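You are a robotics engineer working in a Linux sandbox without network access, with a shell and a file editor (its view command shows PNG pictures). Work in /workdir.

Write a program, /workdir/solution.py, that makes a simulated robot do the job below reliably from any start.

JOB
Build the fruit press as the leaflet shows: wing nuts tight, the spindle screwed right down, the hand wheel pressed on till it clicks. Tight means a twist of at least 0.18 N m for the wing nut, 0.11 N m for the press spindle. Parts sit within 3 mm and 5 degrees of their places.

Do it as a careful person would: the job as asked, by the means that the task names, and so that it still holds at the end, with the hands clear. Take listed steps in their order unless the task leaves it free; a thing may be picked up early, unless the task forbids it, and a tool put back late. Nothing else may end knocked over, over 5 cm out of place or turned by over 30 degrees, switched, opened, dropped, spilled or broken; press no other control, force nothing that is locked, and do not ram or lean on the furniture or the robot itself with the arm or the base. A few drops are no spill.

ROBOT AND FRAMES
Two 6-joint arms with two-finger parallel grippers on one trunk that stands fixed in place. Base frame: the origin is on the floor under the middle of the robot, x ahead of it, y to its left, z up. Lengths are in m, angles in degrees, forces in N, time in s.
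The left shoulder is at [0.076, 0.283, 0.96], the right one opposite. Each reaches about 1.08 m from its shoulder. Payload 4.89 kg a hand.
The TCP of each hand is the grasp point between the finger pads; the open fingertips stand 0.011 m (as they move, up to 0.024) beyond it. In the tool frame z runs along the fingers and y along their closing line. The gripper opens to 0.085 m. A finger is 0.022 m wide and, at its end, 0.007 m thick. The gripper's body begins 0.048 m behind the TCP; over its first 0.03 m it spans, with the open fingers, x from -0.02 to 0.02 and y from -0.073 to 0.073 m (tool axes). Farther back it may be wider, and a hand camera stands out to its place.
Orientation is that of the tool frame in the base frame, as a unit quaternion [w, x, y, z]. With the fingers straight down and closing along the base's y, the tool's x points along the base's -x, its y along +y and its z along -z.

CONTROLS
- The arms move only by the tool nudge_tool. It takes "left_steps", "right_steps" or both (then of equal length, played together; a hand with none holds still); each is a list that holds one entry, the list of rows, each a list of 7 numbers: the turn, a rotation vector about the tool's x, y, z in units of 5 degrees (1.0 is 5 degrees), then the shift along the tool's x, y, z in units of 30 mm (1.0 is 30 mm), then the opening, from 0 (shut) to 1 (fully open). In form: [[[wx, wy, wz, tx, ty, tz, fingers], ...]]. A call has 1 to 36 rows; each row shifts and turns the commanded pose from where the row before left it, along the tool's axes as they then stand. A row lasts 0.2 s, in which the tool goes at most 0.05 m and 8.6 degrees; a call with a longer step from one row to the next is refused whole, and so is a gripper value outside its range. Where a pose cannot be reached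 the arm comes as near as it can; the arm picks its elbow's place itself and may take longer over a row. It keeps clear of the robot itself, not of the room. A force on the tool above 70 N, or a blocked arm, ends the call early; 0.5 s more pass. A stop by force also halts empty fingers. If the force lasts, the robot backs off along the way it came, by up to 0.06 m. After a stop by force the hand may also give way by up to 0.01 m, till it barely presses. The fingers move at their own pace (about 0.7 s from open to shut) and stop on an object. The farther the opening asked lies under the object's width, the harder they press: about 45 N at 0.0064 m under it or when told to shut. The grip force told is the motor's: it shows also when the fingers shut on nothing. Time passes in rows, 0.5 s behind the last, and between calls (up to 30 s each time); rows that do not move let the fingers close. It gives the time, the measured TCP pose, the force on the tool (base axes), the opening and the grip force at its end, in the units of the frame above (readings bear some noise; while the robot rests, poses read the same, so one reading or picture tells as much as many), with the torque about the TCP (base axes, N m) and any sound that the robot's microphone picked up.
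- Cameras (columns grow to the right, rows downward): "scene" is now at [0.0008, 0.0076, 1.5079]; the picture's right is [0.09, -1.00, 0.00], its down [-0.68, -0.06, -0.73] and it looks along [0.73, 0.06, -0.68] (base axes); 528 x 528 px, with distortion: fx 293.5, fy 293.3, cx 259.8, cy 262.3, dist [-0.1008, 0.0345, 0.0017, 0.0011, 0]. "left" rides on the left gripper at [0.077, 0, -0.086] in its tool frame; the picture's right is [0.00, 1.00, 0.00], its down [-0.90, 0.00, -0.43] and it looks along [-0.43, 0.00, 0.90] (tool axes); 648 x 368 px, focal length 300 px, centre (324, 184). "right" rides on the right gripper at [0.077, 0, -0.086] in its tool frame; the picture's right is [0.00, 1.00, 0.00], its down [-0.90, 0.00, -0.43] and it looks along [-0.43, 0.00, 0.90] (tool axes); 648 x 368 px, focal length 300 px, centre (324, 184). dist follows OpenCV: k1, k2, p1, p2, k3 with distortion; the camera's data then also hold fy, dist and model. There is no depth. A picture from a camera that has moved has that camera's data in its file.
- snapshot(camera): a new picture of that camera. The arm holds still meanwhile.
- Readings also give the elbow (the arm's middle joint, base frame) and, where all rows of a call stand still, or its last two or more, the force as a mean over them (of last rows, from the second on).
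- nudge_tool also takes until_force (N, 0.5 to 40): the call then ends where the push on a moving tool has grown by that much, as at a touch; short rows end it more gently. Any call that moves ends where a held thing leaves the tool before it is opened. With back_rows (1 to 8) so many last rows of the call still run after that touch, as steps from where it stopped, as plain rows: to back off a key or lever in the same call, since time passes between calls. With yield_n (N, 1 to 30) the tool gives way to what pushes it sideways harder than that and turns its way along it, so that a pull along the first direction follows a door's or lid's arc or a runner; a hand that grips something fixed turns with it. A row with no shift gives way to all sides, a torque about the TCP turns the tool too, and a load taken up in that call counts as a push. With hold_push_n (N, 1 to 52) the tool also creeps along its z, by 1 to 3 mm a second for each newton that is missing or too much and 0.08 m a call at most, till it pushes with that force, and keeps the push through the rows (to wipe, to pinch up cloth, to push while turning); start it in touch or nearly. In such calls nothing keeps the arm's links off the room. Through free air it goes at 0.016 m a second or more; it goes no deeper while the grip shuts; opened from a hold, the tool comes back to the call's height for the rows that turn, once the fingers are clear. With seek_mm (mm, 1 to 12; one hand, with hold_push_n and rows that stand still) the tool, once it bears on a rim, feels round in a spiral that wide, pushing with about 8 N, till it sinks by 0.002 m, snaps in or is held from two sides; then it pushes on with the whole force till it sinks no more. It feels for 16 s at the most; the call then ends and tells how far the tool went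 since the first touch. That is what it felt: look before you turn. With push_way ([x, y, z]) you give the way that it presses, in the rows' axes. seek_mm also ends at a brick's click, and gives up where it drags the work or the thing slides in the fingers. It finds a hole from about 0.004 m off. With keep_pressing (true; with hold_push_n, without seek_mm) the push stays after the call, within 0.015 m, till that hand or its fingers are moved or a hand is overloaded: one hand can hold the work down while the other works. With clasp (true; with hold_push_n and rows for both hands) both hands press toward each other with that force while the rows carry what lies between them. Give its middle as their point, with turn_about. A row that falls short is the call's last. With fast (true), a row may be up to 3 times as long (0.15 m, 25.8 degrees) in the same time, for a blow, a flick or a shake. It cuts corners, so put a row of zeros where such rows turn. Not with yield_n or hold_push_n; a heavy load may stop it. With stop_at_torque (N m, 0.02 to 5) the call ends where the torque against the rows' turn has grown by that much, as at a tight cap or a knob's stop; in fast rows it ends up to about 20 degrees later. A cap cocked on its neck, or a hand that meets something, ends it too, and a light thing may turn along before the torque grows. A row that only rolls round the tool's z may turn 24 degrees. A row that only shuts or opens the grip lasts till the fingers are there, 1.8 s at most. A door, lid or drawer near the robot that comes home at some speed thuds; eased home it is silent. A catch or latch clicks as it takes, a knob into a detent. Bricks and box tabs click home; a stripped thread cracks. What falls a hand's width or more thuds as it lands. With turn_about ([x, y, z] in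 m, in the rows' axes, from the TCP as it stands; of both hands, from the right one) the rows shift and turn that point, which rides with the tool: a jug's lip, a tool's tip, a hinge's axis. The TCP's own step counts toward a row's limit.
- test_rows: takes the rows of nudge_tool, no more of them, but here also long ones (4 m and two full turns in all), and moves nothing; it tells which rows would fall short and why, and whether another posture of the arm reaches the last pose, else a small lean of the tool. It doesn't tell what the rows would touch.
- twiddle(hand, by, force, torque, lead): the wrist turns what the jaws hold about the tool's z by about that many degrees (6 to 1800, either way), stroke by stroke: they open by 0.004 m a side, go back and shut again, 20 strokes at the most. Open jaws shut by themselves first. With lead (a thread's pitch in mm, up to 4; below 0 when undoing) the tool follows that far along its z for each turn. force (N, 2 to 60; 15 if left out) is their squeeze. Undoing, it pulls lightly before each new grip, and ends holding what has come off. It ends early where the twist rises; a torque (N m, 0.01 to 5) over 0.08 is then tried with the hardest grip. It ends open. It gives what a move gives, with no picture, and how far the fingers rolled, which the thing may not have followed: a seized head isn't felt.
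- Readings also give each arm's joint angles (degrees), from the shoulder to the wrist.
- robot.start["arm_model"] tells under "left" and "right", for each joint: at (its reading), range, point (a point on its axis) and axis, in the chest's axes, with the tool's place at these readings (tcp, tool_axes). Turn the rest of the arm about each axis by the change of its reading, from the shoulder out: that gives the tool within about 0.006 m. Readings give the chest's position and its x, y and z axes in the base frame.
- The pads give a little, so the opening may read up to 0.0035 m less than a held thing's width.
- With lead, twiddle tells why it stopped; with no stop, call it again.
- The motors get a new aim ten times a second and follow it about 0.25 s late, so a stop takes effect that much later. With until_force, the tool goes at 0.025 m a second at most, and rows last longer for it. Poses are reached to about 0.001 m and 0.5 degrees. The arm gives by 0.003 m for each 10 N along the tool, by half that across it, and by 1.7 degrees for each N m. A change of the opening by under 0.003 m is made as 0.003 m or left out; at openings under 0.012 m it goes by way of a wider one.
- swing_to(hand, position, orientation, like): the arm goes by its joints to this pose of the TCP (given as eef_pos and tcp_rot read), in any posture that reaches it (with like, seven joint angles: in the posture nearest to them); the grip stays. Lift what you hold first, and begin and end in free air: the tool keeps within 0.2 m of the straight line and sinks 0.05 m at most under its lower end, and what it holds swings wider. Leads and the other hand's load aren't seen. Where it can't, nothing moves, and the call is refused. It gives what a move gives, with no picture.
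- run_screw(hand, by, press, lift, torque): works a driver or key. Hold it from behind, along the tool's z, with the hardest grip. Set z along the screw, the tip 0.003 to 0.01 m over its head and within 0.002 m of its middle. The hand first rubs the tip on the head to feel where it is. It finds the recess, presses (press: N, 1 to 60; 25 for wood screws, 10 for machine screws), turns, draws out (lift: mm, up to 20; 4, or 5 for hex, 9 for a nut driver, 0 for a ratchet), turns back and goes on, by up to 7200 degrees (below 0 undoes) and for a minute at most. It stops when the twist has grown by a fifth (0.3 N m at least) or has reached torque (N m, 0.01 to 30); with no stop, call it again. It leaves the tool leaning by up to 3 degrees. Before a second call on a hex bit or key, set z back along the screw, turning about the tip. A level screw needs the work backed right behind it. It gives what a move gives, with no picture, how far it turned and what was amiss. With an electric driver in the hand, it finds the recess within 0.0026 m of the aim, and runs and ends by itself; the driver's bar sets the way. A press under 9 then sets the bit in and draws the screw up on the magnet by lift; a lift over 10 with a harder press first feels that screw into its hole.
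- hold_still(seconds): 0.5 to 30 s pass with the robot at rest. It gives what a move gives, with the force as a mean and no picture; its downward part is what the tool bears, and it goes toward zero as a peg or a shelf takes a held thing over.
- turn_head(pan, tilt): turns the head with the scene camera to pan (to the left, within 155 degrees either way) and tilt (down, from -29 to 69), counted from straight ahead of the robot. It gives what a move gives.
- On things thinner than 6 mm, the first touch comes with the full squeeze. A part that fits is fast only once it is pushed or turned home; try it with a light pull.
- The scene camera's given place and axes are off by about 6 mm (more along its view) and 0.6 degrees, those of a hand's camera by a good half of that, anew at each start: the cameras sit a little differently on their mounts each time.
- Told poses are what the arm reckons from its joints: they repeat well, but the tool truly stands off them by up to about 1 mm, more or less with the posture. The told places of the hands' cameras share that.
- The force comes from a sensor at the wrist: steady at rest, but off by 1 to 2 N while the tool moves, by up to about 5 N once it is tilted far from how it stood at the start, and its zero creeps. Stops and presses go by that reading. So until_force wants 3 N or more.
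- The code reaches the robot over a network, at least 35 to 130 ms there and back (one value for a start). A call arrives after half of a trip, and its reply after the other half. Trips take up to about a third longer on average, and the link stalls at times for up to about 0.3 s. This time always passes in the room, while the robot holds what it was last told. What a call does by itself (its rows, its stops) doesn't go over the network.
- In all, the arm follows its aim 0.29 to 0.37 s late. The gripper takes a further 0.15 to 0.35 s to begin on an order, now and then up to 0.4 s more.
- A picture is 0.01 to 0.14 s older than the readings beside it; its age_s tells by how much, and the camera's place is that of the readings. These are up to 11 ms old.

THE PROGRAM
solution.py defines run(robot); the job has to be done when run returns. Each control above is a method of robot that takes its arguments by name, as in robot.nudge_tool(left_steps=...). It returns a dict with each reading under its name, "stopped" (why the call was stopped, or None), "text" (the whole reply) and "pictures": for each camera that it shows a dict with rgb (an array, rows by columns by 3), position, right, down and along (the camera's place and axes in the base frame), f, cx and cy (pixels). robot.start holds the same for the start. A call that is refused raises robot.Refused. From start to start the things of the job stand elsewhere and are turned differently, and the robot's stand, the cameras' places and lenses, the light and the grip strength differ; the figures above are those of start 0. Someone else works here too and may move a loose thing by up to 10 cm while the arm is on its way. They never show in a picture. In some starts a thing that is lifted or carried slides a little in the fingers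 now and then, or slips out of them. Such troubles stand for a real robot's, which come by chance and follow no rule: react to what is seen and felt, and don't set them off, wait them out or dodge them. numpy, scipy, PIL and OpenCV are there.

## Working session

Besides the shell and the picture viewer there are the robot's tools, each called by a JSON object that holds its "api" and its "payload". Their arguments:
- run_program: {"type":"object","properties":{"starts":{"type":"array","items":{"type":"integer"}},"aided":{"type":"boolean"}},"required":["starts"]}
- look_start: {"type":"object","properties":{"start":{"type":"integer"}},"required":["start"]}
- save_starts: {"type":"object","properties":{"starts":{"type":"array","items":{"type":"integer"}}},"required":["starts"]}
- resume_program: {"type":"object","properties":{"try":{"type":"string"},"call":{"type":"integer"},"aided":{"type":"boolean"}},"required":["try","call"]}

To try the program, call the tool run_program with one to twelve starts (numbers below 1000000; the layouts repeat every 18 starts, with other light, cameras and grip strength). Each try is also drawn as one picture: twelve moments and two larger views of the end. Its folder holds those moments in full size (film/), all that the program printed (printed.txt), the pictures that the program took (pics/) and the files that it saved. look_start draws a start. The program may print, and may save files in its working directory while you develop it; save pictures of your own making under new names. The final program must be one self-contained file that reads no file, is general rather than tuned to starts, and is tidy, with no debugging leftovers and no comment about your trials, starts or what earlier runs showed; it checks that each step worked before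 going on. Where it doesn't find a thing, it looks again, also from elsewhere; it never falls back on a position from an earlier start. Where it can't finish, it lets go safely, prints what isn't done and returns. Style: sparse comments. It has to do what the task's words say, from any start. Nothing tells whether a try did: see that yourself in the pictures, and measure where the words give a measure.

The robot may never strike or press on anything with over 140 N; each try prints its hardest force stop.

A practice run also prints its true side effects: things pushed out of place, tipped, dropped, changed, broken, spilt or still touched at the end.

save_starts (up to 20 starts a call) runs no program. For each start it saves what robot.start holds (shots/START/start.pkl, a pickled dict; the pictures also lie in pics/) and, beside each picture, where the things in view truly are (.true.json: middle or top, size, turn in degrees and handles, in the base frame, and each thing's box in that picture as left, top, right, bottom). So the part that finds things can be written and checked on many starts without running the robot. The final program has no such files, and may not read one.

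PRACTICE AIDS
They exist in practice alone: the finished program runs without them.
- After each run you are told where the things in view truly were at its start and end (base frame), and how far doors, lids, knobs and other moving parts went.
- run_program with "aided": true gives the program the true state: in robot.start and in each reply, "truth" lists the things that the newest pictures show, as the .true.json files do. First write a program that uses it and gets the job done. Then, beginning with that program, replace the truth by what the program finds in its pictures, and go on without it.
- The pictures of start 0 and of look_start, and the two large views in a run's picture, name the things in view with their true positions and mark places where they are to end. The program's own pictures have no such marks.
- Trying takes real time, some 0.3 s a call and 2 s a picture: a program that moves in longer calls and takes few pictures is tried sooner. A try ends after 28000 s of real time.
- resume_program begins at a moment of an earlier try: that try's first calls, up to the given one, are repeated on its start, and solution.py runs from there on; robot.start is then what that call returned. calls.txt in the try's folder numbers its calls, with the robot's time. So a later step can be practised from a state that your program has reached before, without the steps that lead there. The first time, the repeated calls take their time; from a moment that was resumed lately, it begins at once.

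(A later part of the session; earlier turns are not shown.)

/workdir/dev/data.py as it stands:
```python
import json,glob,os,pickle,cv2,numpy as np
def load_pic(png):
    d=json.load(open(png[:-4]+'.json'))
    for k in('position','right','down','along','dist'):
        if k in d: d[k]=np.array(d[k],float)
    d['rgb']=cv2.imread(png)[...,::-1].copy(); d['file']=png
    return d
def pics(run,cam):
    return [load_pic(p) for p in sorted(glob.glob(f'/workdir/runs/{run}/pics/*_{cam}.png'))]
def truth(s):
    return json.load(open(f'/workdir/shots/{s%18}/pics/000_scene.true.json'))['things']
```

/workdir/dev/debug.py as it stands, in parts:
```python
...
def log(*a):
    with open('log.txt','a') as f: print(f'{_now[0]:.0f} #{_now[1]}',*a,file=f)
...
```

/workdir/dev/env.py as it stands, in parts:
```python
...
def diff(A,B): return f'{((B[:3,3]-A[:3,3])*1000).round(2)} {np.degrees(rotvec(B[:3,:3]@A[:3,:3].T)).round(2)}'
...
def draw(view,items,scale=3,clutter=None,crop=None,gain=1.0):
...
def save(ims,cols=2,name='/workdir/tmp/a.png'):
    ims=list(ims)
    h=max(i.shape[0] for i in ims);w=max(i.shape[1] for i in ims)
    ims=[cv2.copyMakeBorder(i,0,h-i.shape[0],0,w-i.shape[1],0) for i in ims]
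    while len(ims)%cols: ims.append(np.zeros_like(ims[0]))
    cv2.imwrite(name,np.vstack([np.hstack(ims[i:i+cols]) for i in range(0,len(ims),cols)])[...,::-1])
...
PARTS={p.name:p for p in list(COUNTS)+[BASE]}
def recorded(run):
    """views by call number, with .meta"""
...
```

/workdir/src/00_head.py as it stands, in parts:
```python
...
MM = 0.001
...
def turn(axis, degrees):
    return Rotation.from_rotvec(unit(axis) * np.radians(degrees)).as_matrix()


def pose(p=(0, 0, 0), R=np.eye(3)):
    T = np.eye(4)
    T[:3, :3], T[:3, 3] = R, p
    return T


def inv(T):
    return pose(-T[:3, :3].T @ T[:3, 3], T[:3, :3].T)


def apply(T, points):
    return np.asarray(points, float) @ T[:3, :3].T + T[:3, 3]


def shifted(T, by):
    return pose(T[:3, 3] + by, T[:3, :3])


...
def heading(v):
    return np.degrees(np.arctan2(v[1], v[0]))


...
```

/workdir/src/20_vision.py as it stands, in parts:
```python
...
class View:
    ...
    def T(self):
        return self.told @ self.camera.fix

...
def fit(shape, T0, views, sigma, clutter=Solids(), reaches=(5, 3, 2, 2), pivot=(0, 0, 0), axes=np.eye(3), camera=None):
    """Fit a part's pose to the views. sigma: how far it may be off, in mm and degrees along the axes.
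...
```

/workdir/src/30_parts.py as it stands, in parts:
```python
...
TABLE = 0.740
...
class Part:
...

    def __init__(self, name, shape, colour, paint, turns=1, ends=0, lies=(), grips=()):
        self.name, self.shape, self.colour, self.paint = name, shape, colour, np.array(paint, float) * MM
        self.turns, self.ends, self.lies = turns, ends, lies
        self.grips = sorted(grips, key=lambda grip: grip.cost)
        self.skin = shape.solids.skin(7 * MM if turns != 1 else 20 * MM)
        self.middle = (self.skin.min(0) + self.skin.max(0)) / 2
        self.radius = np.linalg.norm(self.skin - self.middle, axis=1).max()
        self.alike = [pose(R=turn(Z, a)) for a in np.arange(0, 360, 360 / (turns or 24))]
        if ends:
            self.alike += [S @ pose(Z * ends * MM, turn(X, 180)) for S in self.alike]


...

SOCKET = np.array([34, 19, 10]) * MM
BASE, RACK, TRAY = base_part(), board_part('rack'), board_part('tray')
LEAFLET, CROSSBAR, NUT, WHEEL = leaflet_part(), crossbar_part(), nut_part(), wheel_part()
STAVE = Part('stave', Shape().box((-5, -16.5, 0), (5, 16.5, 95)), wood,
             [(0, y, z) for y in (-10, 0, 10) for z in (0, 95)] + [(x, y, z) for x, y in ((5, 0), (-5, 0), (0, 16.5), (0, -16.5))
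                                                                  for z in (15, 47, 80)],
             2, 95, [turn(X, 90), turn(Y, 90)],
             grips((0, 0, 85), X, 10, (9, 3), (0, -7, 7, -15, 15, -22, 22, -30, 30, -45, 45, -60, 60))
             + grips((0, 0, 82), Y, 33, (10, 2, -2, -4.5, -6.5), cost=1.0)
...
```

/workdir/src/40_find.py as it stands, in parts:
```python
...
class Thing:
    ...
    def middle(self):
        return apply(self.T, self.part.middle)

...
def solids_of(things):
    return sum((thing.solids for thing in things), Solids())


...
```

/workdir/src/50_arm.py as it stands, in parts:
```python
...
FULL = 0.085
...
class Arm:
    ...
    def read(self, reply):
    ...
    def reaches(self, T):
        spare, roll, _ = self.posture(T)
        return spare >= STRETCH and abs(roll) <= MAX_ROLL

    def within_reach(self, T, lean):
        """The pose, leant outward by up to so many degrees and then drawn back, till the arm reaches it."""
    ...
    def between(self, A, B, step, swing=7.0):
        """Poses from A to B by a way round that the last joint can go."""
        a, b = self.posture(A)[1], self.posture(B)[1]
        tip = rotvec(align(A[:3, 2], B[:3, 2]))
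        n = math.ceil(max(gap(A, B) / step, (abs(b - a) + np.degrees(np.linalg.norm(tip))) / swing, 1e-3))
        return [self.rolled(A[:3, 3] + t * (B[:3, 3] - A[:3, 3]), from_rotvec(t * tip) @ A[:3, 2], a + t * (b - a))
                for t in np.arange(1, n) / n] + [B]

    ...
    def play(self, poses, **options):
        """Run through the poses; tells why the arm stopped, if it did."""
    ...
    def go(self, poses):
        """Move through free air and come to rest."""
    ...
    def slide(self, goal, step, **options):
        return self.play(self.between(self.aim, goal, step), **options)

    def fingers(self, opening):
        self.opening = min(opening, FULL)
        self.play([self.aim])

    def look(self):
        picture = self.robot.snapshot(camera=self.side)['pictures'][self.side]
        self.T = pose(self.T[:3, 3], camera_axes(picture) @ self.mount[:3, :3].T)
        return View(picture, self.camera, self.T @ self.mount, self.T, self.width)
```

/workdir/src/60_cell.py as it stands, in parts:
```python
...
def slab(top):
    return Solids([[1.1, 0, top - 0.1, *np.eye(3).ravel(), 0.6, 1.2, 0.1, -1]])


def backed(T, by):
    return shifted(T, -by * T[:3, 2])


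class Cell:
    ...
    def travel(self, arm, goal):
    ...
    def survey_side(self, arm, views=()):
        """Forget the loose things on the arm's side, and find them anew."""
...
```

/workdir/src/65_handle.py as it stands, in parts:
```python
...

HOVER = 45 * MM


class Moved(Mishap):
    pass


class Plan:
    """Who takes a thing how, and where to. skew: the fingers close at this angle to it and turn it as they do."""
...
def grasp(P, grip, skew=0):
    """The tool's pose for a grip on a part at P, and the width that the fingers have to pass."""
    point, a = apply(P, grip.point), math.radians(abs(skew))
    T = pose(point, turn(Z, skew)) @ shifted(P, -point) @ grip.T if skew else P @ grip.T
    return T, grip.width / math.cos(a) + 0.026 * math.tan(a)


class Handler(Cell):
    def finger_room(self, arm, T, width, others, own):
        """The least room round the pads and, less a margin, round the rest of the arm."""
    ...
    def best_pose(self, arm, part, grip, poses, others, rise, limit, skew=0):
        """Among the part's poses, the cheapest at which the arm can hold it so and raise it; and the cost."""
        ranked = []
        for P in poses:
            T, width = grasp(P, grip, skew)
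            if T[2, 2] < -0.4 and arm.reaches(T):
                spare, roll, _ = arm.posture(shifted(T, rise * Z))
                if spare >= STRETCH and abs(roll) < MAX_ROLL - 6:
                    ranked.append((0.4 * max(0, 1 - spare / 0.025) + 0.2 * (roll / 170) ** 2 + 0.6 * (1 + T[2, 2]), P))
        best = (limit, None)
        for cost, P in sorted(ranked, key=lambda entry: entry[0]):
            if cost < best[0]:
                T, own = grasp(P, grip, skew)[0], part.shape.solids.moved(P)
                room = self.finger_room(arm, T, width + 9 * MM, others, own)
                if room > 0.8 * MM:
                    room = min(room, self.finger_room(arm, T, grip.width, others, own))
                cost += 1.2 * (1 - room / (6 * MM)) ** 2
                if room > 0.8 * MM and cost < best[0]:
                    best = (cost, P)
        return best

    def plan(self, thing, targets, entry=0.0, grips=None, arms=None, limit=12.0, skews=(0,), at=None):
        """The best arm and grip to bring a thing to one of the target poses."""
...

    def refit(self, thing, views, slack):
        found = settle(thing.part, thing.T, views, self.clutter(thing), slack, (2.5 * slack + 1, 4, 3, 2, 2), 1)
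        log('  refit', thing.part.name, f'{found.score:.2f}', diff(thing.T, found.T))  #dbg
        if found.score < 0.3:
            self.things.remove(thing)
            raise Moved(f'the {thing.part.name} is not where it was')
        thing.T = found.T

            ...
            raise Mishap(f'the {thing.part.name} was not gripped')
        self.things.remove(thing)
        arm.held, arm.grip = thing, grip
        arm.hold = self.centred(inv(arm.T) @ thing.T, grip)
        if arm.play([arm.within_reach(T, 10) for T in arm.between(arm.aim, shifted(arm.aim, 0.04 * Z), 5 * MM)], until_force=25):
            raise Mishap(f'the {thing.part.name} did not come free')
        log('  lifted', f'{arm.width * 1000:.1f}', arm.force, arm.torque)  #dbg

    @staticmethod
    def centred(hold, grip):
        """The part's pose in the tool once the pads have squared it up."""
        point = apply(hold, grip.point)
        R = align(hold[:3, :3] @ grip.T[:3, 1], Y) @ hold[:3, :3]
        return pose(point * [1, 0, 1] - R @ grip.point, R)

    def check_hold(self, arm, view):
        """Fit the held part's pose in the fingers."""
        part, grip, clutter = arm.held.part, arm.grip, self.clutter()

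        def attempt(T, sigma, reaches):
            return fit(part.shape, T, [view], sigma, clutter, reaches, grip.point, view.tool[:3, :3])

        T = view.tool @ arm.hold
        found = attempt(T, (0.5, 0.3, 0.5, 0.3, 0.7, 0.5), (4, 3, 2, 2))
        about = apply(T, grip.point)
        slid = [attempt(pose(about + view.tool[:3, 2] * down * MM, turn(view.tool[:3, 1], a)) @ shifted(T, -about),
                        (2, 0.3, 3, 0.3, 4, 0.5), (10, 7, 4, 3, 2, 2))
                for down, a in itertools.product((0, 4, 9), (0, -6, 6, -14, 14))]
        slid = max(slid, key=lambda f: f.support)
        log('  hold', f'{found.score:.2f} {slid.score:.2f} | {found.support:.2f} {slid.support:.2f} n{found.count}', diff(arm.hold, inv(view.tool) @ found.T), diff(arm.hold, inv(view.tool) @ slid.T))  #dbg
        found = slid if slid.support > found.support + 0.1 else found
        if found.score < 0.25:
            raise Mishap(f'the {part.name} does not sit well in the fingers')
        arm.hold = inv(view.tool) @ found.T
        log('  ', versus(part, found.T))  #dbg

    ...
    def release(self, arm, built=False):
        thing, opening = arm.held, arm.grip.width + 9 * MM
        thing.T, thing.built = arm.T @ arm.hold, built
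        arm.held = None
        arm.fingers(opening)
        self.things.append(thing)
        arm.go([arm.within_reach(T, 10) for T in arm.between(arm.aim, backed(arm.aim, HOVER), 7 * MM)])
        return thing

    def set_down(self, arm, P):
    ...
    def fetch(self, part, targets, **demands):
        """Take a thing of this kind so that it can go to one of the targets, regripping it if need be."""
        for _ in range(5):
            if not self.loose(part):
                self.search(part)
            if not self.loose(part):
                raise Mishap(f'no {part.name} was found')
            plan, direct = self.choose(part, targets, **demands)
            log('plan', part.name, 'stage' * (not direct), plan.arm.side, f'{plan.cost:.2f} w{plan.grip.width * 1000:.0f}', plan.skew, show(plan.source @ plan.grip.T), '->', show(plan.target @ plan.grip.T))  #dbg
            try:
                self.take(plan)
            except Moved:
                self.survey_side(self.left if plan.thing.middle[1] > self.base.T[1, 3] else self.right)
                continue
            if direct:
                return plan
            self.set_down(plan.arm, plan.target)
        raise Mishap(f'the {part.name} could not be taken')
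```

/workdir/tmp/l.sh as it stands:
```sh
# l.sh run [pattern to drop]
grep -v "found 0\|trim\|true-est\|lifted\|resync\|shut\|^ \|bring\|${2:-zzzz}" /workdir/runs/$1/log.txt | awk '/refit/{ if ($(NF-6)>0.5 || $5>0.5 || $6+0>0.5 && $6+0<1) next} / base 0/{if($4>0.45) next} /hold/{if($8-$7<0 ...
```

{"api": "run_program", "payload": {"starts": [2,8,12], "aided": true}}

```text
start 2: the program ran to its end; ended at 818 s after 344 calls; force stops 1, the hardest at 76 N; side effects: wj press base is still touched; picture: runs/012_start2/film.png
truly, at the start (base frame, m): press base middle [0.825, 0.16, 0.834], turned -88.0 degrees; oak stave middle [0.755, 0.582, 0.797], turned -88.0 degrees; oak stave middle [0.757, 0.529, 0.797], turned -88.0 degrees; oak stave middle [0.792, 0.514, 0.797], turned -93.0 degrees; oak stave middle [0.733, 0.395, 0.797], turned -111.0 degrees; oak stave middle [0.802, 0.355, 0.797], turned 56.0 degrees; oak stave middle [0.827, 0.63, 0.787], turned -19.0 degrees; oak stave middle [0.769, 0.666, 0.787], turned 114.0 degrees; oak stave middle [0.824, 0.479, 0.797], turned -88.0 degrees; oak stave middle [0.984, 0.284, 0.745], turned 17.0 degrees; oak stave middle [0.672, 0.165, 0.787], turned 79.0 degrees; pulp strainer middle [0.759, -0.096, 0.785], turned -95.0 degrees; top hoop middle [0.92, 0.528, 0.76], turned -88.0 degrees; pressing plate middle [0.706, -0.334, 0.782], turned 77.0 degrees; crossbar middle [0.937, -0.183, 0.776], turned -95.0 degrees; spacer tube middle [0.893, 0.392, 0.802], turned -88.0 degrees
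truly, at the end (base frame, m): press base middle [0.827, 0.16, 0.834], turned -90.0 degrees; oak stave middle [0.86, 0.296, 0.756], turned 17.0 degrees; oak stave middle [0.897, 0.289, 0.783], turned -65.0 degrees; oak stave middle [0.821, 0.101, 0.826], turned 162.0 degrees; oak stave middle [0.902, 0.16, 0.825], turned -90.0 degrees; oak stave middle [0.79, 0.124, 0.825], turned -54.0 degrees; oak stave middle [0.821, 0.219, 0.826], turned 18.0 degrees; oak stave middle [0.89, 0.197, 0.825], turned 126.0 degrees; oak stave middle [0.89, 0.124, 0.825], turned -126.0 degrees; pulp strainer middle [0.84, 0.16, 0.813], turned -95.0 degrees; top hoop middle [0.924, 0.025, 0.778], turned 130.0 degrees; pressing plate middle [0.706, -0.334, 0.782], turned 77.0 degrees; crossbar middle [0.937, -0.183, 0.776], turned -95.0 degrees; spacer tube middle [0.962, 0.279, 0.815], turned -133.0 degrees; spacer tube middle [0.985, 0.213, 0.816], turned 166.0 degrees; wing nut middle [0.85, -0.077, 0.76], turned -106.0 degrees
EXC Mishap('the arm stopped: stopped in row 5 (left hand): the force on the tool passed its limit at 76 N (the readings are from after the stop); the commanded pose is now the measured one')

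start 8: the program ran to its end; ended at 881 s after 368 calls; force stops 0; side effects: wj crossbar is still touched; picture: runs/012_start8/film.png
truly, at the start (base frame, m): press base middle [0.81, 0.17, 0.834], turned -90.0 degrees; oak stave middle [0.745, 0.581, 0.797], turned -90.0 degrees; oak stave middle [0.745, 0.528, 0.797], turned -90.0 degrees; oak stave middle [0.71, 0.626, 0.787], turned -123.0 degrees; oak stave middle [0.805, 0.33, 0.787], turned -170.0 degrees; oak stave middle [0.859, 0.33, 0.787], turned 174.0 degrees; oak stave middle [0.851, 0.628, 0.787], turned 139.0 degrees; oak stave middle [0.9, 0.628, 0.787], turned -154.0 degrees; oak stave middle [0.81, 0.475, 0.797], turned -90.0 degrees; oak stave middle [0.712, 0.352, 0.797], turned -151.0 degrees; oak stave middle [0.974, 0.3, 0.787], turned -44.0 degrees; pulp strainer middle [0.725, -0.043, 0.785], turned 64.0 degrees; top hoop middle [0.908, 0.52, 0.76], turned -90.0 degrees; pressing plate middle [0.707, -0.213, 0.787], turned -91.0 degrees; crossbar middle [0.934, -0.139, 0.776], turned -90.0 degrees; spacer tube middle [0.875, 0.385, 0.802], turned -90.0 degrees
truly, at the end (base frame, m): press base middle [0.81, 0.17, 0.834], turned -90.0 degrees; oak stave middle [0.873, 0.207, 0.825], turned 126.0 degrees; oak stave middle [0.842, 0.111, 0.825], turned -162.0 degrees; oak stave middle [0.773, 0.134, 0.825], turned 126.0 degrees; oak stave middle [0.773, 0.207, 0.825], turned -126.0 degrees; oak stave middle [0.804, 0.229, 0.825], turned -162.0 degrees; oak stave middle [0.804, 0.111, 0.825], turned 162.0 degrees; oak stave middle [0.842, 0.229, 0.825], turned 163.0 degrees; oak stave middle [0.885, 0.17, 0.825], turned 90.0 degrees; oak stave middle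 [0.873, 0.133, 0.825], turned -126.0 degrees; oak stave middle [0.761, 0.17, 0.825], turned -90.0 degrees; pulp strainer middle [0.822, 0.17, 0.813], turned 63.0 degrees; top hoop middle [0.823, 0.17, 0.869], turned -120.0 degrees; pressing plate middle [0.822, 0.17, 0.851], turned -75.0 degrees; crossbar middle [0.823, 0.169, 0.966], turned -90.0 degrees; spacer tube middle [0.823, 0.063, 0.844], turned -120.0 degrees
EXC Moved('the base is not where it was')

start 12: the program ran to its end; ended at 1108 s after 465 calls; force stops 0; side effects: none; picture: runs/012_start12/film.png
truly, at the start (base frame, m): press base middle [0.771, 0.128, 0.834], turned -87.0 degrees; oak stave middle [0.695, 0.531, 0.797], turned -90.0 degrees; oak stave middle [0.695, 0.478, 0.797], turned -90.0 degrees; oak stave middle [0.801, 0.584, 0.787], turned 20.0 degrees; oak stave middle [0.971, 0.328, 0.787], turned -133.0 degrees; oak stave middle [0.637, 0.316, 0.787], turned 139.0 degrees; oak stave middle [0.745, 0.622, 0.787], turned 157.0 degrees; oak stave middle [0.73, 0.58, 0.787], turned 72.0 degrees; oak stave middle [0.76, 0.425, 0.797], turned -90.0 degrees; oak stave middle [0.627, 0.176, 0.787], turned 111.0 degrees; oak stave middle [0.955, 0.196, 0.787], turned 101.0 degrees; pulp strainer middle [0.682, -0.134, 0.785], turned -90.0 degrees; top hoop middle [0.858, 0.47, 0.76], turned -90.0 degrees; pressing plate middle [0.645, -0.32, 0.787], turned -50.0 degrees; crossbar middle [0.867, -0.204, 0.776], turned -90.0 degrees; spacer tube middle [0.825, 0.335, 0.802], turned -90.0 degrees
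truly, at the end (base frame, m): press base middle [0.771, 0.128, 0.834], turned -87.0 degrees; oak stave middle [0.767, 0.069, 0.825], turned 164.0 degrees; oak stave middle [0.832, 0.167, 0.825], turned 129.0 degrees; oak stave middle [0.8, 0.187, 0.826], turned -15.0 degrees; oak stave middle [0.721, 0.126, 0.825], turned 93.0 degrees; oak stave middle [0.846, 0.132, 0.825], turned 93.0 degrees; oak stave middle [0.762, 0.187, 0.825], turned -159.0 degrees; oak stave middle [0.736, 0.091, 0.826], turned -51.0 degrees; oak stave middle [0.805, 0.071, 0.825], turned -159.0 degrees; oak stave middle [0.835, 0.094, 0.825], turned -124.0 degrees; oak stave middle [0.732, 0.163, 0.825], turned -123.0 degrees; pulp strainer middle [0.784, 0.128, 0.813], turned -87.0 degrees; top hoop middle [0.784, 0.129, 0.869], turned -125.0 degrees; pressing plate middle [0.782, 0.128, 0.851], turned -18.0 degrees; crossbar middle [0.784, 0.129, 0.911], turned -87.0 degrees; spacer tube middle [0.789, 0.021, 0.844], turned -111.0 degrees
```

```bash
cd /workdir; bash tmp/l.sh 012_start2 | tail -9; tail -22 runs/012_start2/log.txt | grep -v "^ " | cut -c1-200 | head -9;  for s in 8 12; do echo == $s; bash tmp/l.sh 012_start$s | sed -n '/checkpoint staves/,$p' ; done
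```

```text
762 #320 sink True 38.5184
766 #322 plan stave  left 0.05 w10 0 [769.0 666.2 840.9] y-66.3 t0.4 -> [817.1 219.4 879.3] y-160.3 t0.1
794 #333   hold 0.63 0.68 | 0.75 0.81 n117 [ 1.31 -0.06  0.17] [0.05 0.63 0.25] [ 0.64 -0.07  2.91] [0.01 1.25 0.2 ]
805 #338 sink True 38.2665
809 #340 plan stave stage left 2.97 w10 -15 [903.0 327.3 779.5] y-161.0 t28.8 -> [799.4 367.8 832.7] y-120.0 t60.0
818 #344 Traceback (most recent call last):
<run_path>.Mishap: the arm stopped: stopped in row 5 (left hand): the force on the tool passed its limit at 76 N (the readings are from after the stop); the commanded pos

818 #344 cpu 50.722379666
816 #343   refit stave 0.37 [ 0.55 -0.68 -0.42] [-2.06 -0.35 -0.05]
818 #344    resync left [-13.55   4.45  29.29] [-3.12 -0.42 -1.31] stopped in row 5 (left hand): the force on the tool passed its limit at 76  [-1.3  4.2 -2.8]
818 #344 Traceback (most recent call last):
<run_path>.Mishap: the arm stopped: stopped in row 5 (left hand): the force on the tool passed its limit at 76 N (the readings are from after the stop); the commanded pose is now the measured one

818 #344 cpu 50.722379666
== 8
669 #279 checkpoint staves
669 #279 plan plate  left 0.18 w26 0 [704.8 -212.2 827.1] y150.0 t9.7 -> [820.6 170.9 886.7] y165.1 t9.9
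710 #296 sink True 74.0915
714 #299 checkpoint plate
714 #299 plan hoop  left 0.25 w17 0 [890.4 585.5 783.7] y-165.0 t0.2 -> [840.6 235.4 901.2] y164.9 t0.1
750 #314 sink True 121.818
754 #318 checkpoint hoop
754 #318 plan spacer tube  left 0.30 w20 0 [875.0 385.1 856.3] y180.0 t0.2 -> [823.1 62.1 897.1] y150.0 t0.1
799 #336 sink True 51.1629
803 #339 plan spacer tube  left 0.15 w20 0 [944.8 385.3 856.3] y-180.0 t0.1 -> [822.6 278.0 897.2] y-179.8 t0.1
845 #354 sink True 50.9702
849 #357 checkpoint tubes
849 #357 plan crossbar  right 1.28 w32 0 [933.8 -146.1 786.0] y-90.1 t30.1 -> [823.0 162.9 918.4] y-90.0 t30.0
881 #368   base 0.00 n0 [0. 0. 0.] [0. 0. 0.]
881 #368 Traceback (most recent call last):
<run_path>.Moved: the base is not where it was

881 #368 cpu 28.537229347
== 12
881 #364 checkpoint staves
881 #364 plan plate  left 0.30 w26 0 [645.1 -317.4 826.5] y135.1 t9.1 -> [781.4 129.6 886.9] y167.6 t10.0
921 #380 sink True 74.4709
925 #383 checkpoint plate
925 #383 plan hoop  left 0.15 w17 0 [849.1 523.8 781.8] y-165.0 t0.4 -> [797.8 194.8 898.6] y167.7 t0.1
960 #399 sink True 125.823
964 #403 checkpoint hoop
964 #403 plan spacer tube  left 0.15 w20 0 [816.2 328.7 856.8] y-180.0 t0.1 -> [789.3 21.0 897.2] y167.8 t0.1
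1006 #420 sink True 50.9946
1010 #423 plan spacer tube  left 0.15 w20 0 [885.5 319.7 856.1] y180.0 t0.4 -> [778.2 236.7 897.6] y-177.1 t0.1
1054 #441 sink True 50.273
1058 #444 checkpoint tubes
1058 #444 plan crossbar  right 0.80 w32 0 [867.8 -207.8 786.3] y-89.4 t20.2 -> [784.5 124.3 919.7] y-87.2 t20.1
1104 #462 sink True 157.208
1108 #465 checkpoint crossbar
1108 #465 cpu 41.48393515
```

View /workdir/runs/012_start2/film.png

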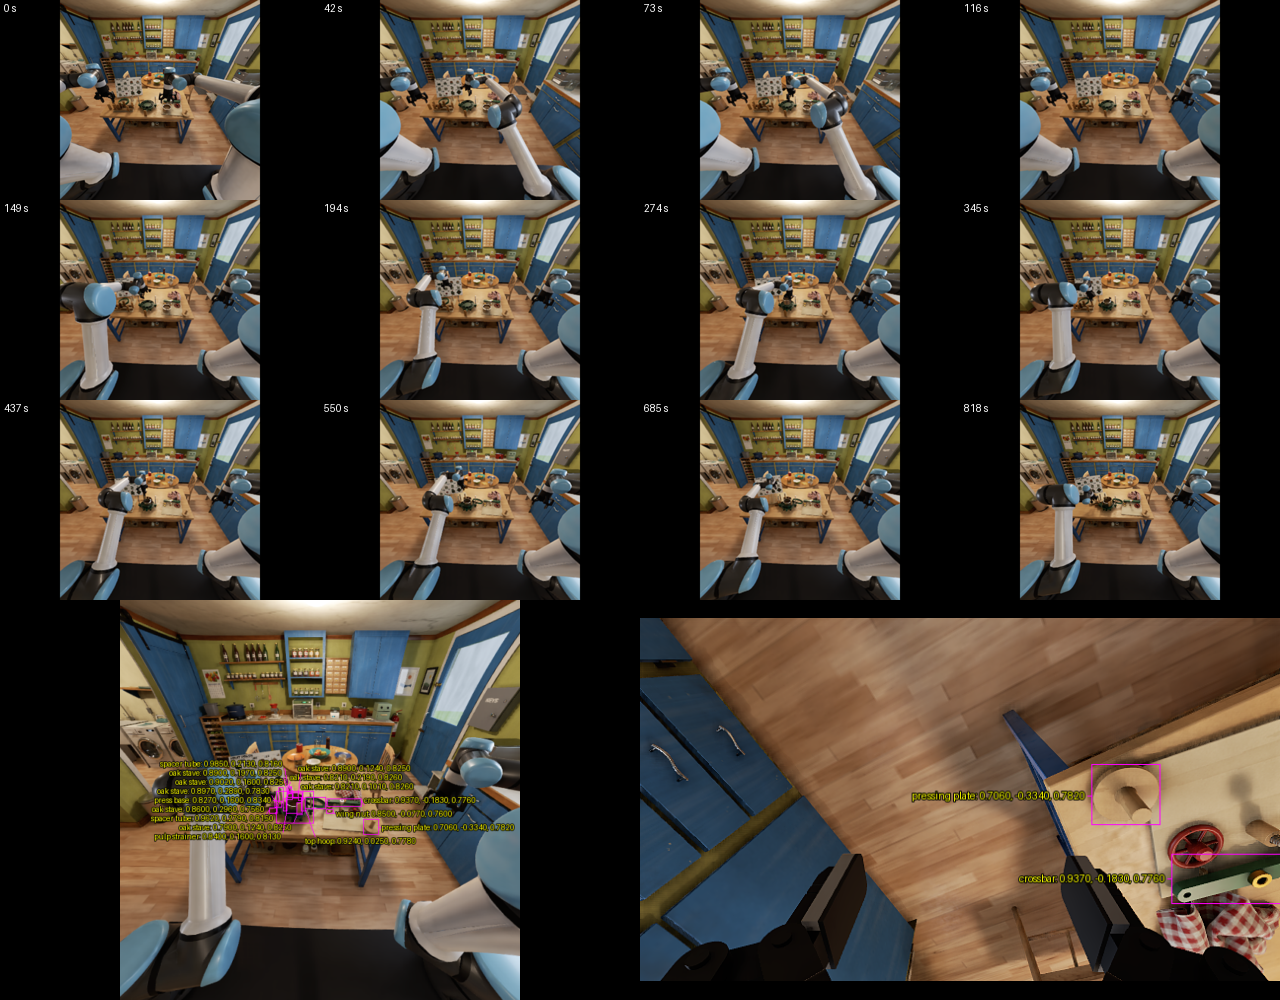

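```bash
cd /workdir; grep -n "plan\|found\|confirm\|refit [a-z ]* 0.[0-3]" runs/012_start2/log.txt | sed -n '/plan strainer/,$p' | cut -d: -f2 | cut -c1-120 | head -34; cat > tmp/p.py <<'E'
exec(open('/workdir/dev/env.py').read())
# p.py run scale cols call... (o suffix: overlay)
R=recorded(sys.argv[1]); sc=float(sys.argv[2]); ims=[]
for a in sys.argv[4:]:
    k=max(x for x in R if x<=int(a.rstrip('o'))); v=R[k]
    items=[(t.part.shape,t.T) for t in v.things]+([(PARTS[v.meta['held']].shape,v.tool@v.meta['hold'])] if v.meta['held'] else [])
    im=draw(v,items if a.endswith('o') else [],sc,solids_of(v.things)); cv2.putText(im,str(k),(3,14),0,.5,(255,255,0),1); ims.append(im)
save(ims,int(sys.argv[3]))
E
python3 tmp/p.py 012_start2 0.8 3 240 270 290o 305o 326o 343o
```

```text
248 #95 plan strainer  left 0.00 w4 0 [734.6 -138.4 819.6] y150.0 t0.0 -> [814.4 117.7 847.3] y151.6 t0.0
292 #115 plan stave  left 0.09 w10 0 [672.3 164.8 841.0] y80.7 t0.5 -> [888.9 126.1 879.1] y-124.4 t0.0
329 #132 plan stave  left 0.06 w10 0 [802.2 354.9 850.7] y-124.0 t0.5 -> [899.7 162.8 879.1] y91.7 t0.0
371 #152 plan stave  left 0.03 w10 0 [733.8 395.4 850.3] y-110.8 t0.1 -> [858.9 102.7 879.1] y-160.3 t0.0
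413 #171 plan stave  left 0.06 w10 0 [824.5 479.2 850.0] y-87.5 t0.3 -> [886.8 199.0 879.1] y127.6 t0.1
451 #187 plan stave  left 0.03 w10 0 [791.8 514.0 850.3] y-93.5 t0.4 -> [820.6 101.6 879.1] y163.7 t0.1
493 #206 plan stave  left 0.04 w10 0 [757.4 529.6 850.3] y-87.9 t0.4 -> [855.2 220.4 879.2] y163.6 t0.1
537 #227 plan stave  left 0.04 w10 0 [755.1 582.2 850.1] y-88.5 t0.7 -> [788.9 123.0 879.2] y127.7 t0.1
545 #230   refit stave 0.02 [-1.99 -0.19  0.  ] [ 0.01 -0.15 -0.62]
592 #254   found 0 stave [826.6 633.7 740.6] y81.4 t0.5 0.48
592 #254   found 0 spacer tube [982.5 212.1 742.8] y0.7 t3.1 0.40
620 #262   confirm spacer tube [982.5 211.9 745.3] y0.7 t2.8 0.32
620 #262   found 0 stave [768.9 665.4 740.4] y23.7 t0.4 0.46
620 #262   found 0 stave [583.9 297.9 750.0] y110.5 t0.4 0.32
641 #270   confirm stave [583.9 297.2 750.3] y110.2 t0.6 0.04
641 #270   found 0 stave [1203.6 776.9 743.2] y131.5 t16.5 0.39
664 #279   confirm stave [1215.8 774.5 745.4] y121.5 t18.7 0.11
664 #279   found 1 spacer tube [1164.4 390.7 760.9] y19.3 t89.9 0.32
690 #287   confirm spacer tube [1165.5 391.0 758.8] y19.2 t89.6 0.26
690 #287   found 1 stave [902.1 326.4 767.2] y109.3 t87.3 0.44
709 #295   confirm stave [900.6 326.5 766.2] y109.1 t88.8 0.47
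709 #295   found 1 stave [880.5 389.1 766.2] y108.8 t87.8 0.38
724 #303   confirm stave [881.6 388.5 766.3] y109.3 t87.8 0.43
724 #303   found 1 stave [1054.1 379.6 759.3] y109.2 t87.4 0.38
724 #303 plan stave  left 0.02 w10 0 [826.1 633.0 841.1] y171.4 t0.5 -> [788.9 123.0 879.2] y127.7 t0.1
766 #322 plan stave  left 0.05 w10 0 [769.0 666.2 840.9] y-66.3 t0.4 -> [817.1 219.4 879.3] y-160.3 t0.1
809 #340 plan stave stage left 2.97 w10 -15 [903.0 327.3 779.5] y-161.0 t28.8 -> [799.4 367.8 832.7] y-120.0 t60.0
816 #343   refit stave 0.37 [ 0.55 -0.68 -0.42] [-2.06 -0.35 -0.05]
    plan=c.fetch(STAVE,[c.base.T@P],entry=0.02); a=plan.arm
    self.take(plan)
```

View /workdir/tmp/a.png

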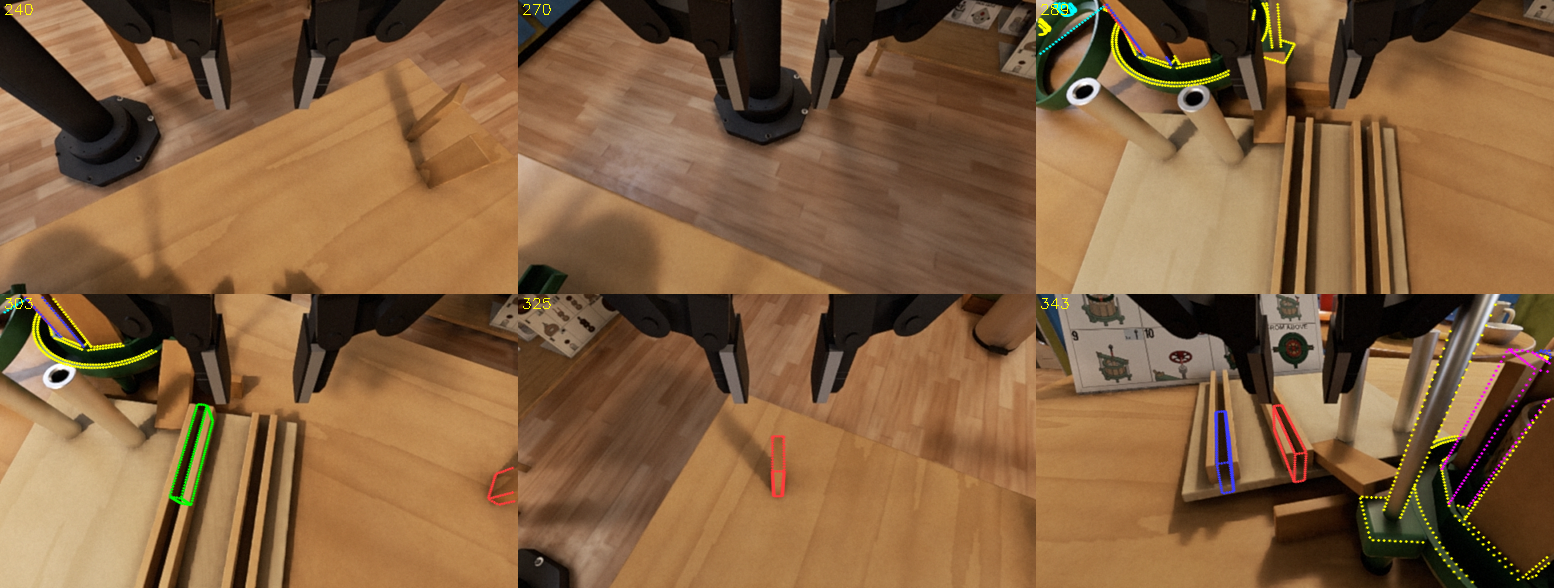

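```bash
cd /workdir; sed -n '/#224/,/#231/p' runs/012_start2/log.txt | cut -c1-200 | head -12; sed -n '222,231p' runs/012_start2/calls.txt | tr '\n' ';'; python3 tmp/p.py 012_start2 0.8 3 210o 212o 220o 230o 232o 236o
```

```text
531 #224    resync left [ 0.6  1.  13.8] [ 0.6  -0.66  0.23] stopped in row 22 (left hand): the force on the tool changed by as much as  [0.1 4.1 0.1]
531 #224   sink 30 True [0.1 4.1 0.1] [ 0.23 -0.16  0.11] z 46.17141319054097
534 #225    resync left [ 0.    0.9  11.44] [ 0.07 -0.36 -0.  ] stopped in row 10 (left hand): the force on the tool changed by as much as  [-0.1  4.3  0.5]
534 #225   sink 12 True [-0.1  4.3  0.5] [ 0.22 -0.16  0.09] z 45.68119070874521
537 #227    trim left [ 0.62 -1.27 -0.19] [-0.39  0.52 -0.11]
537 #227 plan stave  left 0.04 w10 0 [755.1 582.2 850.1] y-88.5 t0.7 -> [788.9 123.0 879.2] y127.7 t0.1
545 #230   refit stave 0.02 [-1.99 -0.19  0.  ] [ 0.01 -0.15 -0.62]
550 #231    trim left [-0.   -0.14 -1.2 ] [-0.29  0.2  -0.17]
222 524.8 s nudge_tool;223 526.0 s nudge_tool;224 531.0 s nudge_tool;225 533.5 s nudge_tool;226 534.8 s nudge_tool;227 537.1 s nudge_tool;228 543.3 s nudge_tool;229 544.6 s nudge_tool;230 544.7 s snapshot;231 550.4 s nudge_tool;
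```

View /workdir/tmp/a.png

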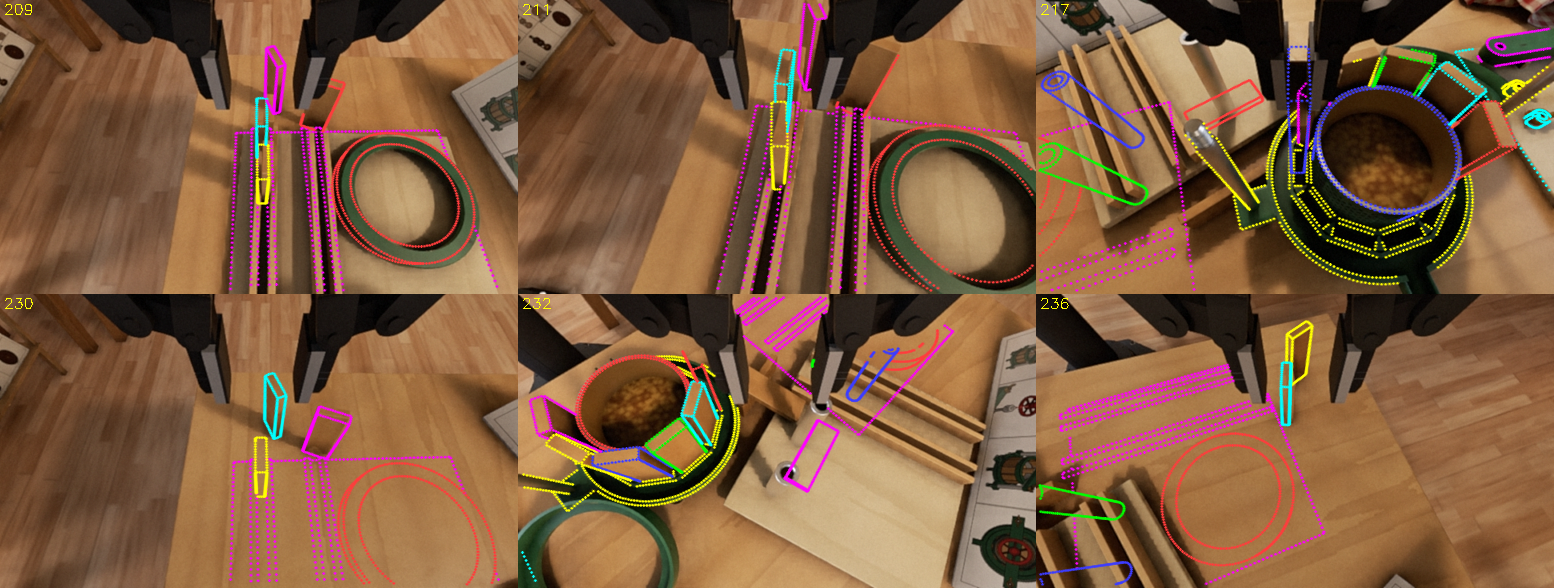

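```bash
cd /workdir; for r in 012_start2 011_start6 012_start12; do echo $r; grep "plan stave\|shut\|lifted" runs/$r/log.txt | awk '/plan stave/{p=($0~/ 8[45][09]\.[0-9]\] y.*->/ && $0 ~ / (849|850)\.[0-9]\] y/); if(p) printf "%s %s %s %s|",$1,$(NF-10),$(NF-9),$(NF-6)} /shut/{if(p){$1=$2="";printf "%s",$0}} /lifted/{if(p){$1=$2="";print $0;p=0}}' | cut -c1-190; done; grep "found 0 rack" runs/012_start12/log.txt; grep "refit" runs/012_start12/log.txt | awk '$0!~/0\.[5-9][0-9] \[/' 
```

```text
012_start2
329 [802.2 354.9 t0.5|  shut 9.9 [-0.1 0.1 -0.6] [ 0.2 -0.08 -0.57] [-0.13 0.43 -0.24]  lifted 9.9 [-0.5 0.2 -1.4] [-0.01 -0.07 0. ]
371 [733.8 395.4 t0.1|  shut 9.9 [-0.4 0.3 -0.9] [-0.05 -0.12 0.27] [-0.11 0.15 0.31]  lifted 9.9 [-0.5 0.3 -1.7] [ 0. -0.07 -0.03]
413 [824.5 479.2 t0.3|  shut 10.3 [-0.9 1.1 -0.4] [ 0.16 0.56 -0.11] [-0.12 -0.2 1.25]  lifted 9.9 [ 0.2 0.2 -1.6] [ 0.02 0.02 -0.02]
451 [791.8 514.0 t0.4|  shut 9.9 [-0.3 0.4 -0.1] [ 0.23 -0.81 -0.44] [ 0.04 0.31 -0.14]  lifted 9.9 [-0.4 0.5 -0.8] [-0.02 -0.06 -0.01]
493 [757.4 529.6 t0.4|  shut 10.3 [-0.7 -1.3 -0.4] [ 0.26 -0.05 -0.7 ] [ 0.09 -0.26 -1.08]  lifted 9.9 [-1.2 -0.4 -8.3] [ 0. 0.48 -0.25]
537 [755.1 582.2 t0.7|
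011_start6
278 [809.9 423.2 t7.2|  shut 10.4 [-0.6 0.7 -0.1] [-0.59 0.32 -0.23] [-0.2 0.13 1.28]  lifted 10.0 [-0.6 0.3 -1. ] [-0.02 -0.08 -0.01]
399 [744.7 478.0 t0.2|668 [767.3 542.9 t0.3|  shut 10.0 [-0.1 -0.3 0.2] [-0.37 0.08 -0.02] [-0.36 0.18 0.03]  lifted 10.0 [-0.3 -0.2 -1.1] [ 0.03 -0.04 -0.01]
012_start12
482 [759.8 425.5 t0.3|  shut 10.5 [-1.2 0.4 0.5] [0.24 0.14 0.54] [ 0.36 -0.07 1.18]  lifted 10.0 [-0.7 -0.3 -0.1] [ 0.02 -0.1 0. ]
524 [695.3 478.4 t0.3|580 [706.2 488.5 t0.5|  shut 10.0 [-0.7 -0.2 0.3] [0.56 0.28 0.25] [ 0.06 -0.03 0.43]  lifted 10.0 [-0.4 -0.1 -0.4] [ 0.01 -0.05 -0.01]
624 [713.8 540.8 t1.3|  shut 10.0 [-0.7 -0.6 0.2] [-0.14 -0.11 0.09] [-0.14 -0.12 0.22]  lifted 10.0 [-0.3 -0.4 -0.8] [ 0.05 -0.03 0. ]
301 #114   found 0 rack [799.8 425.9 739.5] y0.0 t0.0 0.59
580 #233   found 0 rack [802.9 421.5 739.4] y-7.6 t0.1 0.63
450 #174   refit stave 0.45 [-0.34 -0.75  0.05] [-0.29  0.41  0.86]
452 #176   refit stave 0.41 [ 0.54 -0.03 -0.05] [ 0.05 -0.22 -0.28]
492 #194   refit stave 0.43 [ 0.14  0.76 -0.02] [-0.23  0.62 -2.1 ]
532 #209   refit stave 0.27 [-1.34  1.2  -0.  ] [-0.08 -0.35  2.45]
680 #275   refit stave 0.47 [ 0.1  -0.23  0.07] [-0.11 -0.03 -0.06]
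765 #311   refit stave 0.39 [ 1.74 -0.6   0.09] [ 0.05 -0.31 -0.55]
767 #313   refit stave 0.47 [ 0.6   0.19 -0.24] [ 0.01 -0.6   0.47]
```

```bash
cd /workdir; grep -A8 "plan plate\|plan hoop\|plan spacer\|plan crossbar\|plan strainer" runs/012_start12/log.txt | grep "plan\|shut\|lifted" | awk '/plan/{printf "%s ",$4} /shut/{printf "%s %s %s %s |",$4,$5,$6,$7} /lifted/{$1=$2=$3="";print}' | cut -c1-120; sed -n '/checkpoint staves/,$p' runs/012_start12/log.txt | grep "hold\|true-est\|base " | cut -c1-110 | awk '/hold/{printf "%s h %s %s %s",$2,$4,$5,$9} /true/{$1=$2=$3="";printf "%s",$0} / base /{$1=$2="";print}' | cut -c1-150
python3 - <<'E'
p='/workdir/src/65_handle.py'; s=open(p).read()
s=s.replace("+ 0.6 * (1 + T[2, 2]), P))","+ 0.6 * (1 + T[2, 2])\n                                   + 0.8 * max(0, -T[2, 0]), P))")
s=s.replace('''                if room > 0.8 * MM:
                    room = min(room, self.finger_room(arm, T, grip.width, others, own))
''','''                for Q, opening in [(T, grip.width)] + [(backed(T, by), width + 9 * MM) for by in APPROACH if T[2, 2] > -0.998]:
                    if room > 0.8 * MM:
                        room = min(room, self.finger_room(arm, Q, opening, others, own))
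''')
s=s.replace("HOVER = 45 * MM\n","HOVER, HIGH = 45 * MM, 110 * MM\nAPPROACH = np.linspace(0, HIGH, 7)[1:]\n")
a=s.index("    def refit"); b=s.index("    @staticmethod")
s=s[:a]+'''    def refit(self, thing, views):
        """Correct a thing's pose by close views; a small correction is preferred."""
        part, clutter = thing.part, self.clutter(thing)
        found, loose = (fit(part.shape, thing.T, views, sigma, clutter, reaches, part.middle) for sigma, reaches in
                        (((0.5, 0.5, 0.2, 0.15, 0.15, 0.3), (4, 3, 2, 2)), ((3, 3, 0.5, 0.7, 0.7, 6), (9, 6, 4, 3, 2, 2))))
        log('  refit', part.name, f'{found.score:.2f} {loose.score:.2f} | {found.support:.2f} {loose.support:.2f}', diff(thing.T, found.T), diff(thing.T, loose.T))  #dbg
        found = loose if loose.support > found.support + 0.08 else found
        if found.score < 0.27:
            raise Moved(f'the {part.name} is not where it was', thing.middle)
        thing.T = found.T
        for rack in self.loose(RACK) if part is STAVE else ():
            x, y, _ = apply(inv(rack.T), thing.middle)
            askew = (heading(rack.T[:3, 0]) - heading(thing.T[:3, 0]) + 90) % 180 - 90
            if abs(y) < 0.135 and min(abs(x - slot) for slot in SLOTS) < 4 * MM and abs(thing.T[2, 2]) > 0.99 and abs(askew) < 5:
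                thing.T = pose(thing.T[:3, 3], turn(Z, askew) @ thing.T[:3, :3])

    def relax(self, arm, force, torque):
        """Give way to what has come to push the hand sideways or twist it since these readings."""
        for _ in range(3):
            push, spin = (arm.force - force) * [1, 1, 0], (arm.torque - torque)[2]
            if np.linalg.norm(push) < 2 and abs(spin) < 0.13:
                break
            log('  relax', push, spin)  #dbg
            arm.play([pose(arm.aim[:3, 3] + 0.2 * MM * push, turn(Z, 2.2 * spin) @ arm.aim[:3, :3])] * 3)

    def take(self, plan):
        arm, thing, grip, part = plan.arm, plan.thing, plan.grip, plan.thing.part
        thing.T = plan.source
        others = self.clutter(thing) + slab(TABLE)
        goal, width = grasp(thing.T, grip, plan.skew)
        opening = width + next((slack for slack in (0.024, 0.018, 0.013) if all(
            self.finger_room(arm, backed(goal, by), width + slack, others, thing.solids) > 4 * MM for by in (0, *APPROACH))), 9 * MM)
        arm.opening = min(opening, FULL)
        self.travel(arm, arm.within_reach(backed(goal, HIGH), 25))
        views = []
        for distance, step in ((HOVER, 5 * MM), (0, 3 * MM)):
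            views.append(arm.look())
            self.refit(thing, views)
            goal = grasp(thing.T, grip, plan.skew)[0]
            path = arm.between(arm.aim, backed(goal, HOVER), step) + arm.between(backed(goal, HOVER), backed(goal, distance), step)
            if arm.play([arm.within_reach(T, 25) for T in path] + path[-1:] * arm.reaches(path[-1]), until_force=5):
                raise Moved(f'the fingers met something on their way to the {part.name}', thing.middle)
        for _ in range(3):
            arm.go([goal])
            force, torque = arm.force, arm.torque
            arm.fingers(0)
            log('  shut', f'{arm.width * 1000:.1f}', arm.force - force, arm.torque - torque, diff(goal, arm.T))  #dbg
            if not -3.5 * MM < arm.width - grip.width < 2.5 * MM:
                raise Moved(f'the {part.name} was not gripped', thing.middle)
            self.relax(arm, force, torque)
            goal, hold = arm.aim, self.centred(inv(arm.T) @ thing.T, grip)
            path = [arm.within_reach(T, 10) for T in arm.between(goal, shifted(goal, 0.036 * Z), 3 * MM)]
            stuck = arm.play(path + path[-1:] * 2, until_force=part.weight + 4)
            log('  lifted', f'{arm.width * 1000:.1f}', bool(stuck), arm.force - force, arm.torque - torque)  #dbg
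            if not stuck and (force - arm.force)[2] < part.weight + 2.5:
                self.things.remove(thing)
                arm.held, arm.grip, arm.hold = thing, grip, hold
                return
            arm.slide(goal, 2 * MM, until_force=part.weight + 12)
            arm.fingers(opening)
        raise Moved(f'the {part.name} did not come free', thing.middle)

'''+s[b:]
s=s.replace('''class Moved(Mishap):
    pass
''','''class Moved(Mishap):
    def __init__(self, text, place):
        super().__init__(text)
        self.place = place
''')
s=s.replace('''        if found.score < 0.25:
            raise Moved('the base is not where it was')
''','''        if found.count < 60:
            return
        if found.score < 0.25:
            raise Moved('the base is not where it was', self.base.middle)
''')
s=s.replace('''            except Moved:
                self.survey_side(self.left if plan.thing.middle[1] > self.base.T[1, 3] else self.right)
''','''            except Moved as trouble:
                log('MOVED', trouble)  #dbg
                self.back_off(plan.arm)
                self.survey_side(self.left if trouble.place[1] > self.base.T[1, 3] else self.right)
''')
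s=s.replace('''        arm.go([arm.within_reach(T, 10) for T in arm.between(arm.aim, backed(arm.aim, HOVER), 7 * MM)])
        return thing
''','''        self.back_off(arm)
        return thing

    def back_off(self, arm):
        if arm.opening < arm.width:
            arm.fingers(arm.width + 9 * MM)
        arm.go([arm.within_reach(T, 10) for T in arm.between(arm.aim, backed(arm.aim, HOVER), 7 * MM)])
''')
s=s.replace("if arm.opening < arm.width:","if arm.opening == 0:")
open(p,'w').write(s)
p='/workdir/src/30_parts.py'; s=open(p).read()
s=s.replace("ends=0, lies=(), grips=()):","ends=0, lies=(), grips=(), weight=0.5):").replace("self.turns, self.ends, self.lies = turns, ends, lies","self.turns, self.ends, self.lies, self.weight = turns, ends, lies, weight")
s=s.replace("SOCKET = np.array([34, 19, 10]) * MM\n","SOCKET = np.array([34, 19, 10]) * MM\nSLOTS = (-39.9 * MM, -104.9 * MM)\n")
open(p,'w').write(s)
E
```

```text
strainer 3.5 [-0.6 -1.3 0.1] |   3.5 [-0.4 -0.1 -3.5] [-0.11 0.01 0.02]
plate 26.0 [-0.4 -1.1 -0.4] |   26.0 [-0.7 -1.2 -1. ] [ 0.16 -0.05 0.06]
hoop 16.0 [-1.5 -0.6 0.3] |   16.0 [-0.5 -0.4 -2. ] [ 0.15 -0.01 -0.01]
spacer 19.5 [-1.2 -0.5 0. |   19.5 [-1. -1.1 -0.6] [ 0.15 -0.12 0. ]
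spacer 20.0 [-0.1 -0.6 0. |   20.0 [-0.5 -0.9 -0.9] [ 0.13 -0.04 0. ]
crossbar 32.0 [-0.5 1. 0.1] |   32.0 [ 0.9 1.8 -5.2] [-0.15 0.15 0.06]
#375 h 0.57 0.57 n194   [-0.1 -0.2 -0.1] tilt 0 vs 0.2  base 0.59 n402 [-0.16 0.03 -0.01] [-0. -0. 0.03]
#377 h 0.60 0.60 n194   [ 0.1 0.2 -0.2] tilt 0 vs 0.2  base 0.58 n414 [-0.24 -0.24 -0. ] [-0. -0. -0.01]
#393 h 0.65 0.64 n197   [-0.1 -0.1 0.3] tilt 1 vs 0.3  base 0.64 n341 [ 0.55 0. -0.01] [0.01 0.01 0.06]
#396 h 0.64 0.65 n193   [ 0.3 -0.5 0.5] tilt 1 vs 0.5  base 0.64 n321 [ 0.08 0.02 -0.01] [0.01 0. 0.03]
#413 h 0.68 0.71 n166   [-0.8 -0.3 0.7] tilt 0 vs 0.4  base 0.67 n346 [-0.5 0.42 -0. ] [-0. -0. 0.13]
#415 h 0.69 0.71 n166   [-1. -0. 1.3] tilt 0 vs 0.4  base 0.67 n343 [ 0.09 -0.4 0. ] [ 0. -0. -0.02]
#433 h 0.66 0.67 n166   [ 11.1 -214.1 -159.7] tilt 0 vs 0.3  base 0.63 n359 [ 0.4 0.21 -0. ] [ 0. -0. -0.06]
#436 h 0.67 0.67 n166   [ 10.5 -216.5 -142.9] tilt 0 vs 0.2  base 0.64 n368 [ 0.26 0.25 -0. ] [ 0. -0. -0.08]
#455 h 0.65 0.64 n193   [ 0.1 -1.8 0.1] tilt 0 vs 0.1  base 0.77 n30 [ 0.91 0.11 -0. ] [-0. 0. -0.]
#457 h 0.65 0.65 n193   [ 1. -2. 0.6] tilt 0 vs 0.1  base 0.77 n35 [-0.36 -0.04 -0. ] [ 0. -0. 0.]
```

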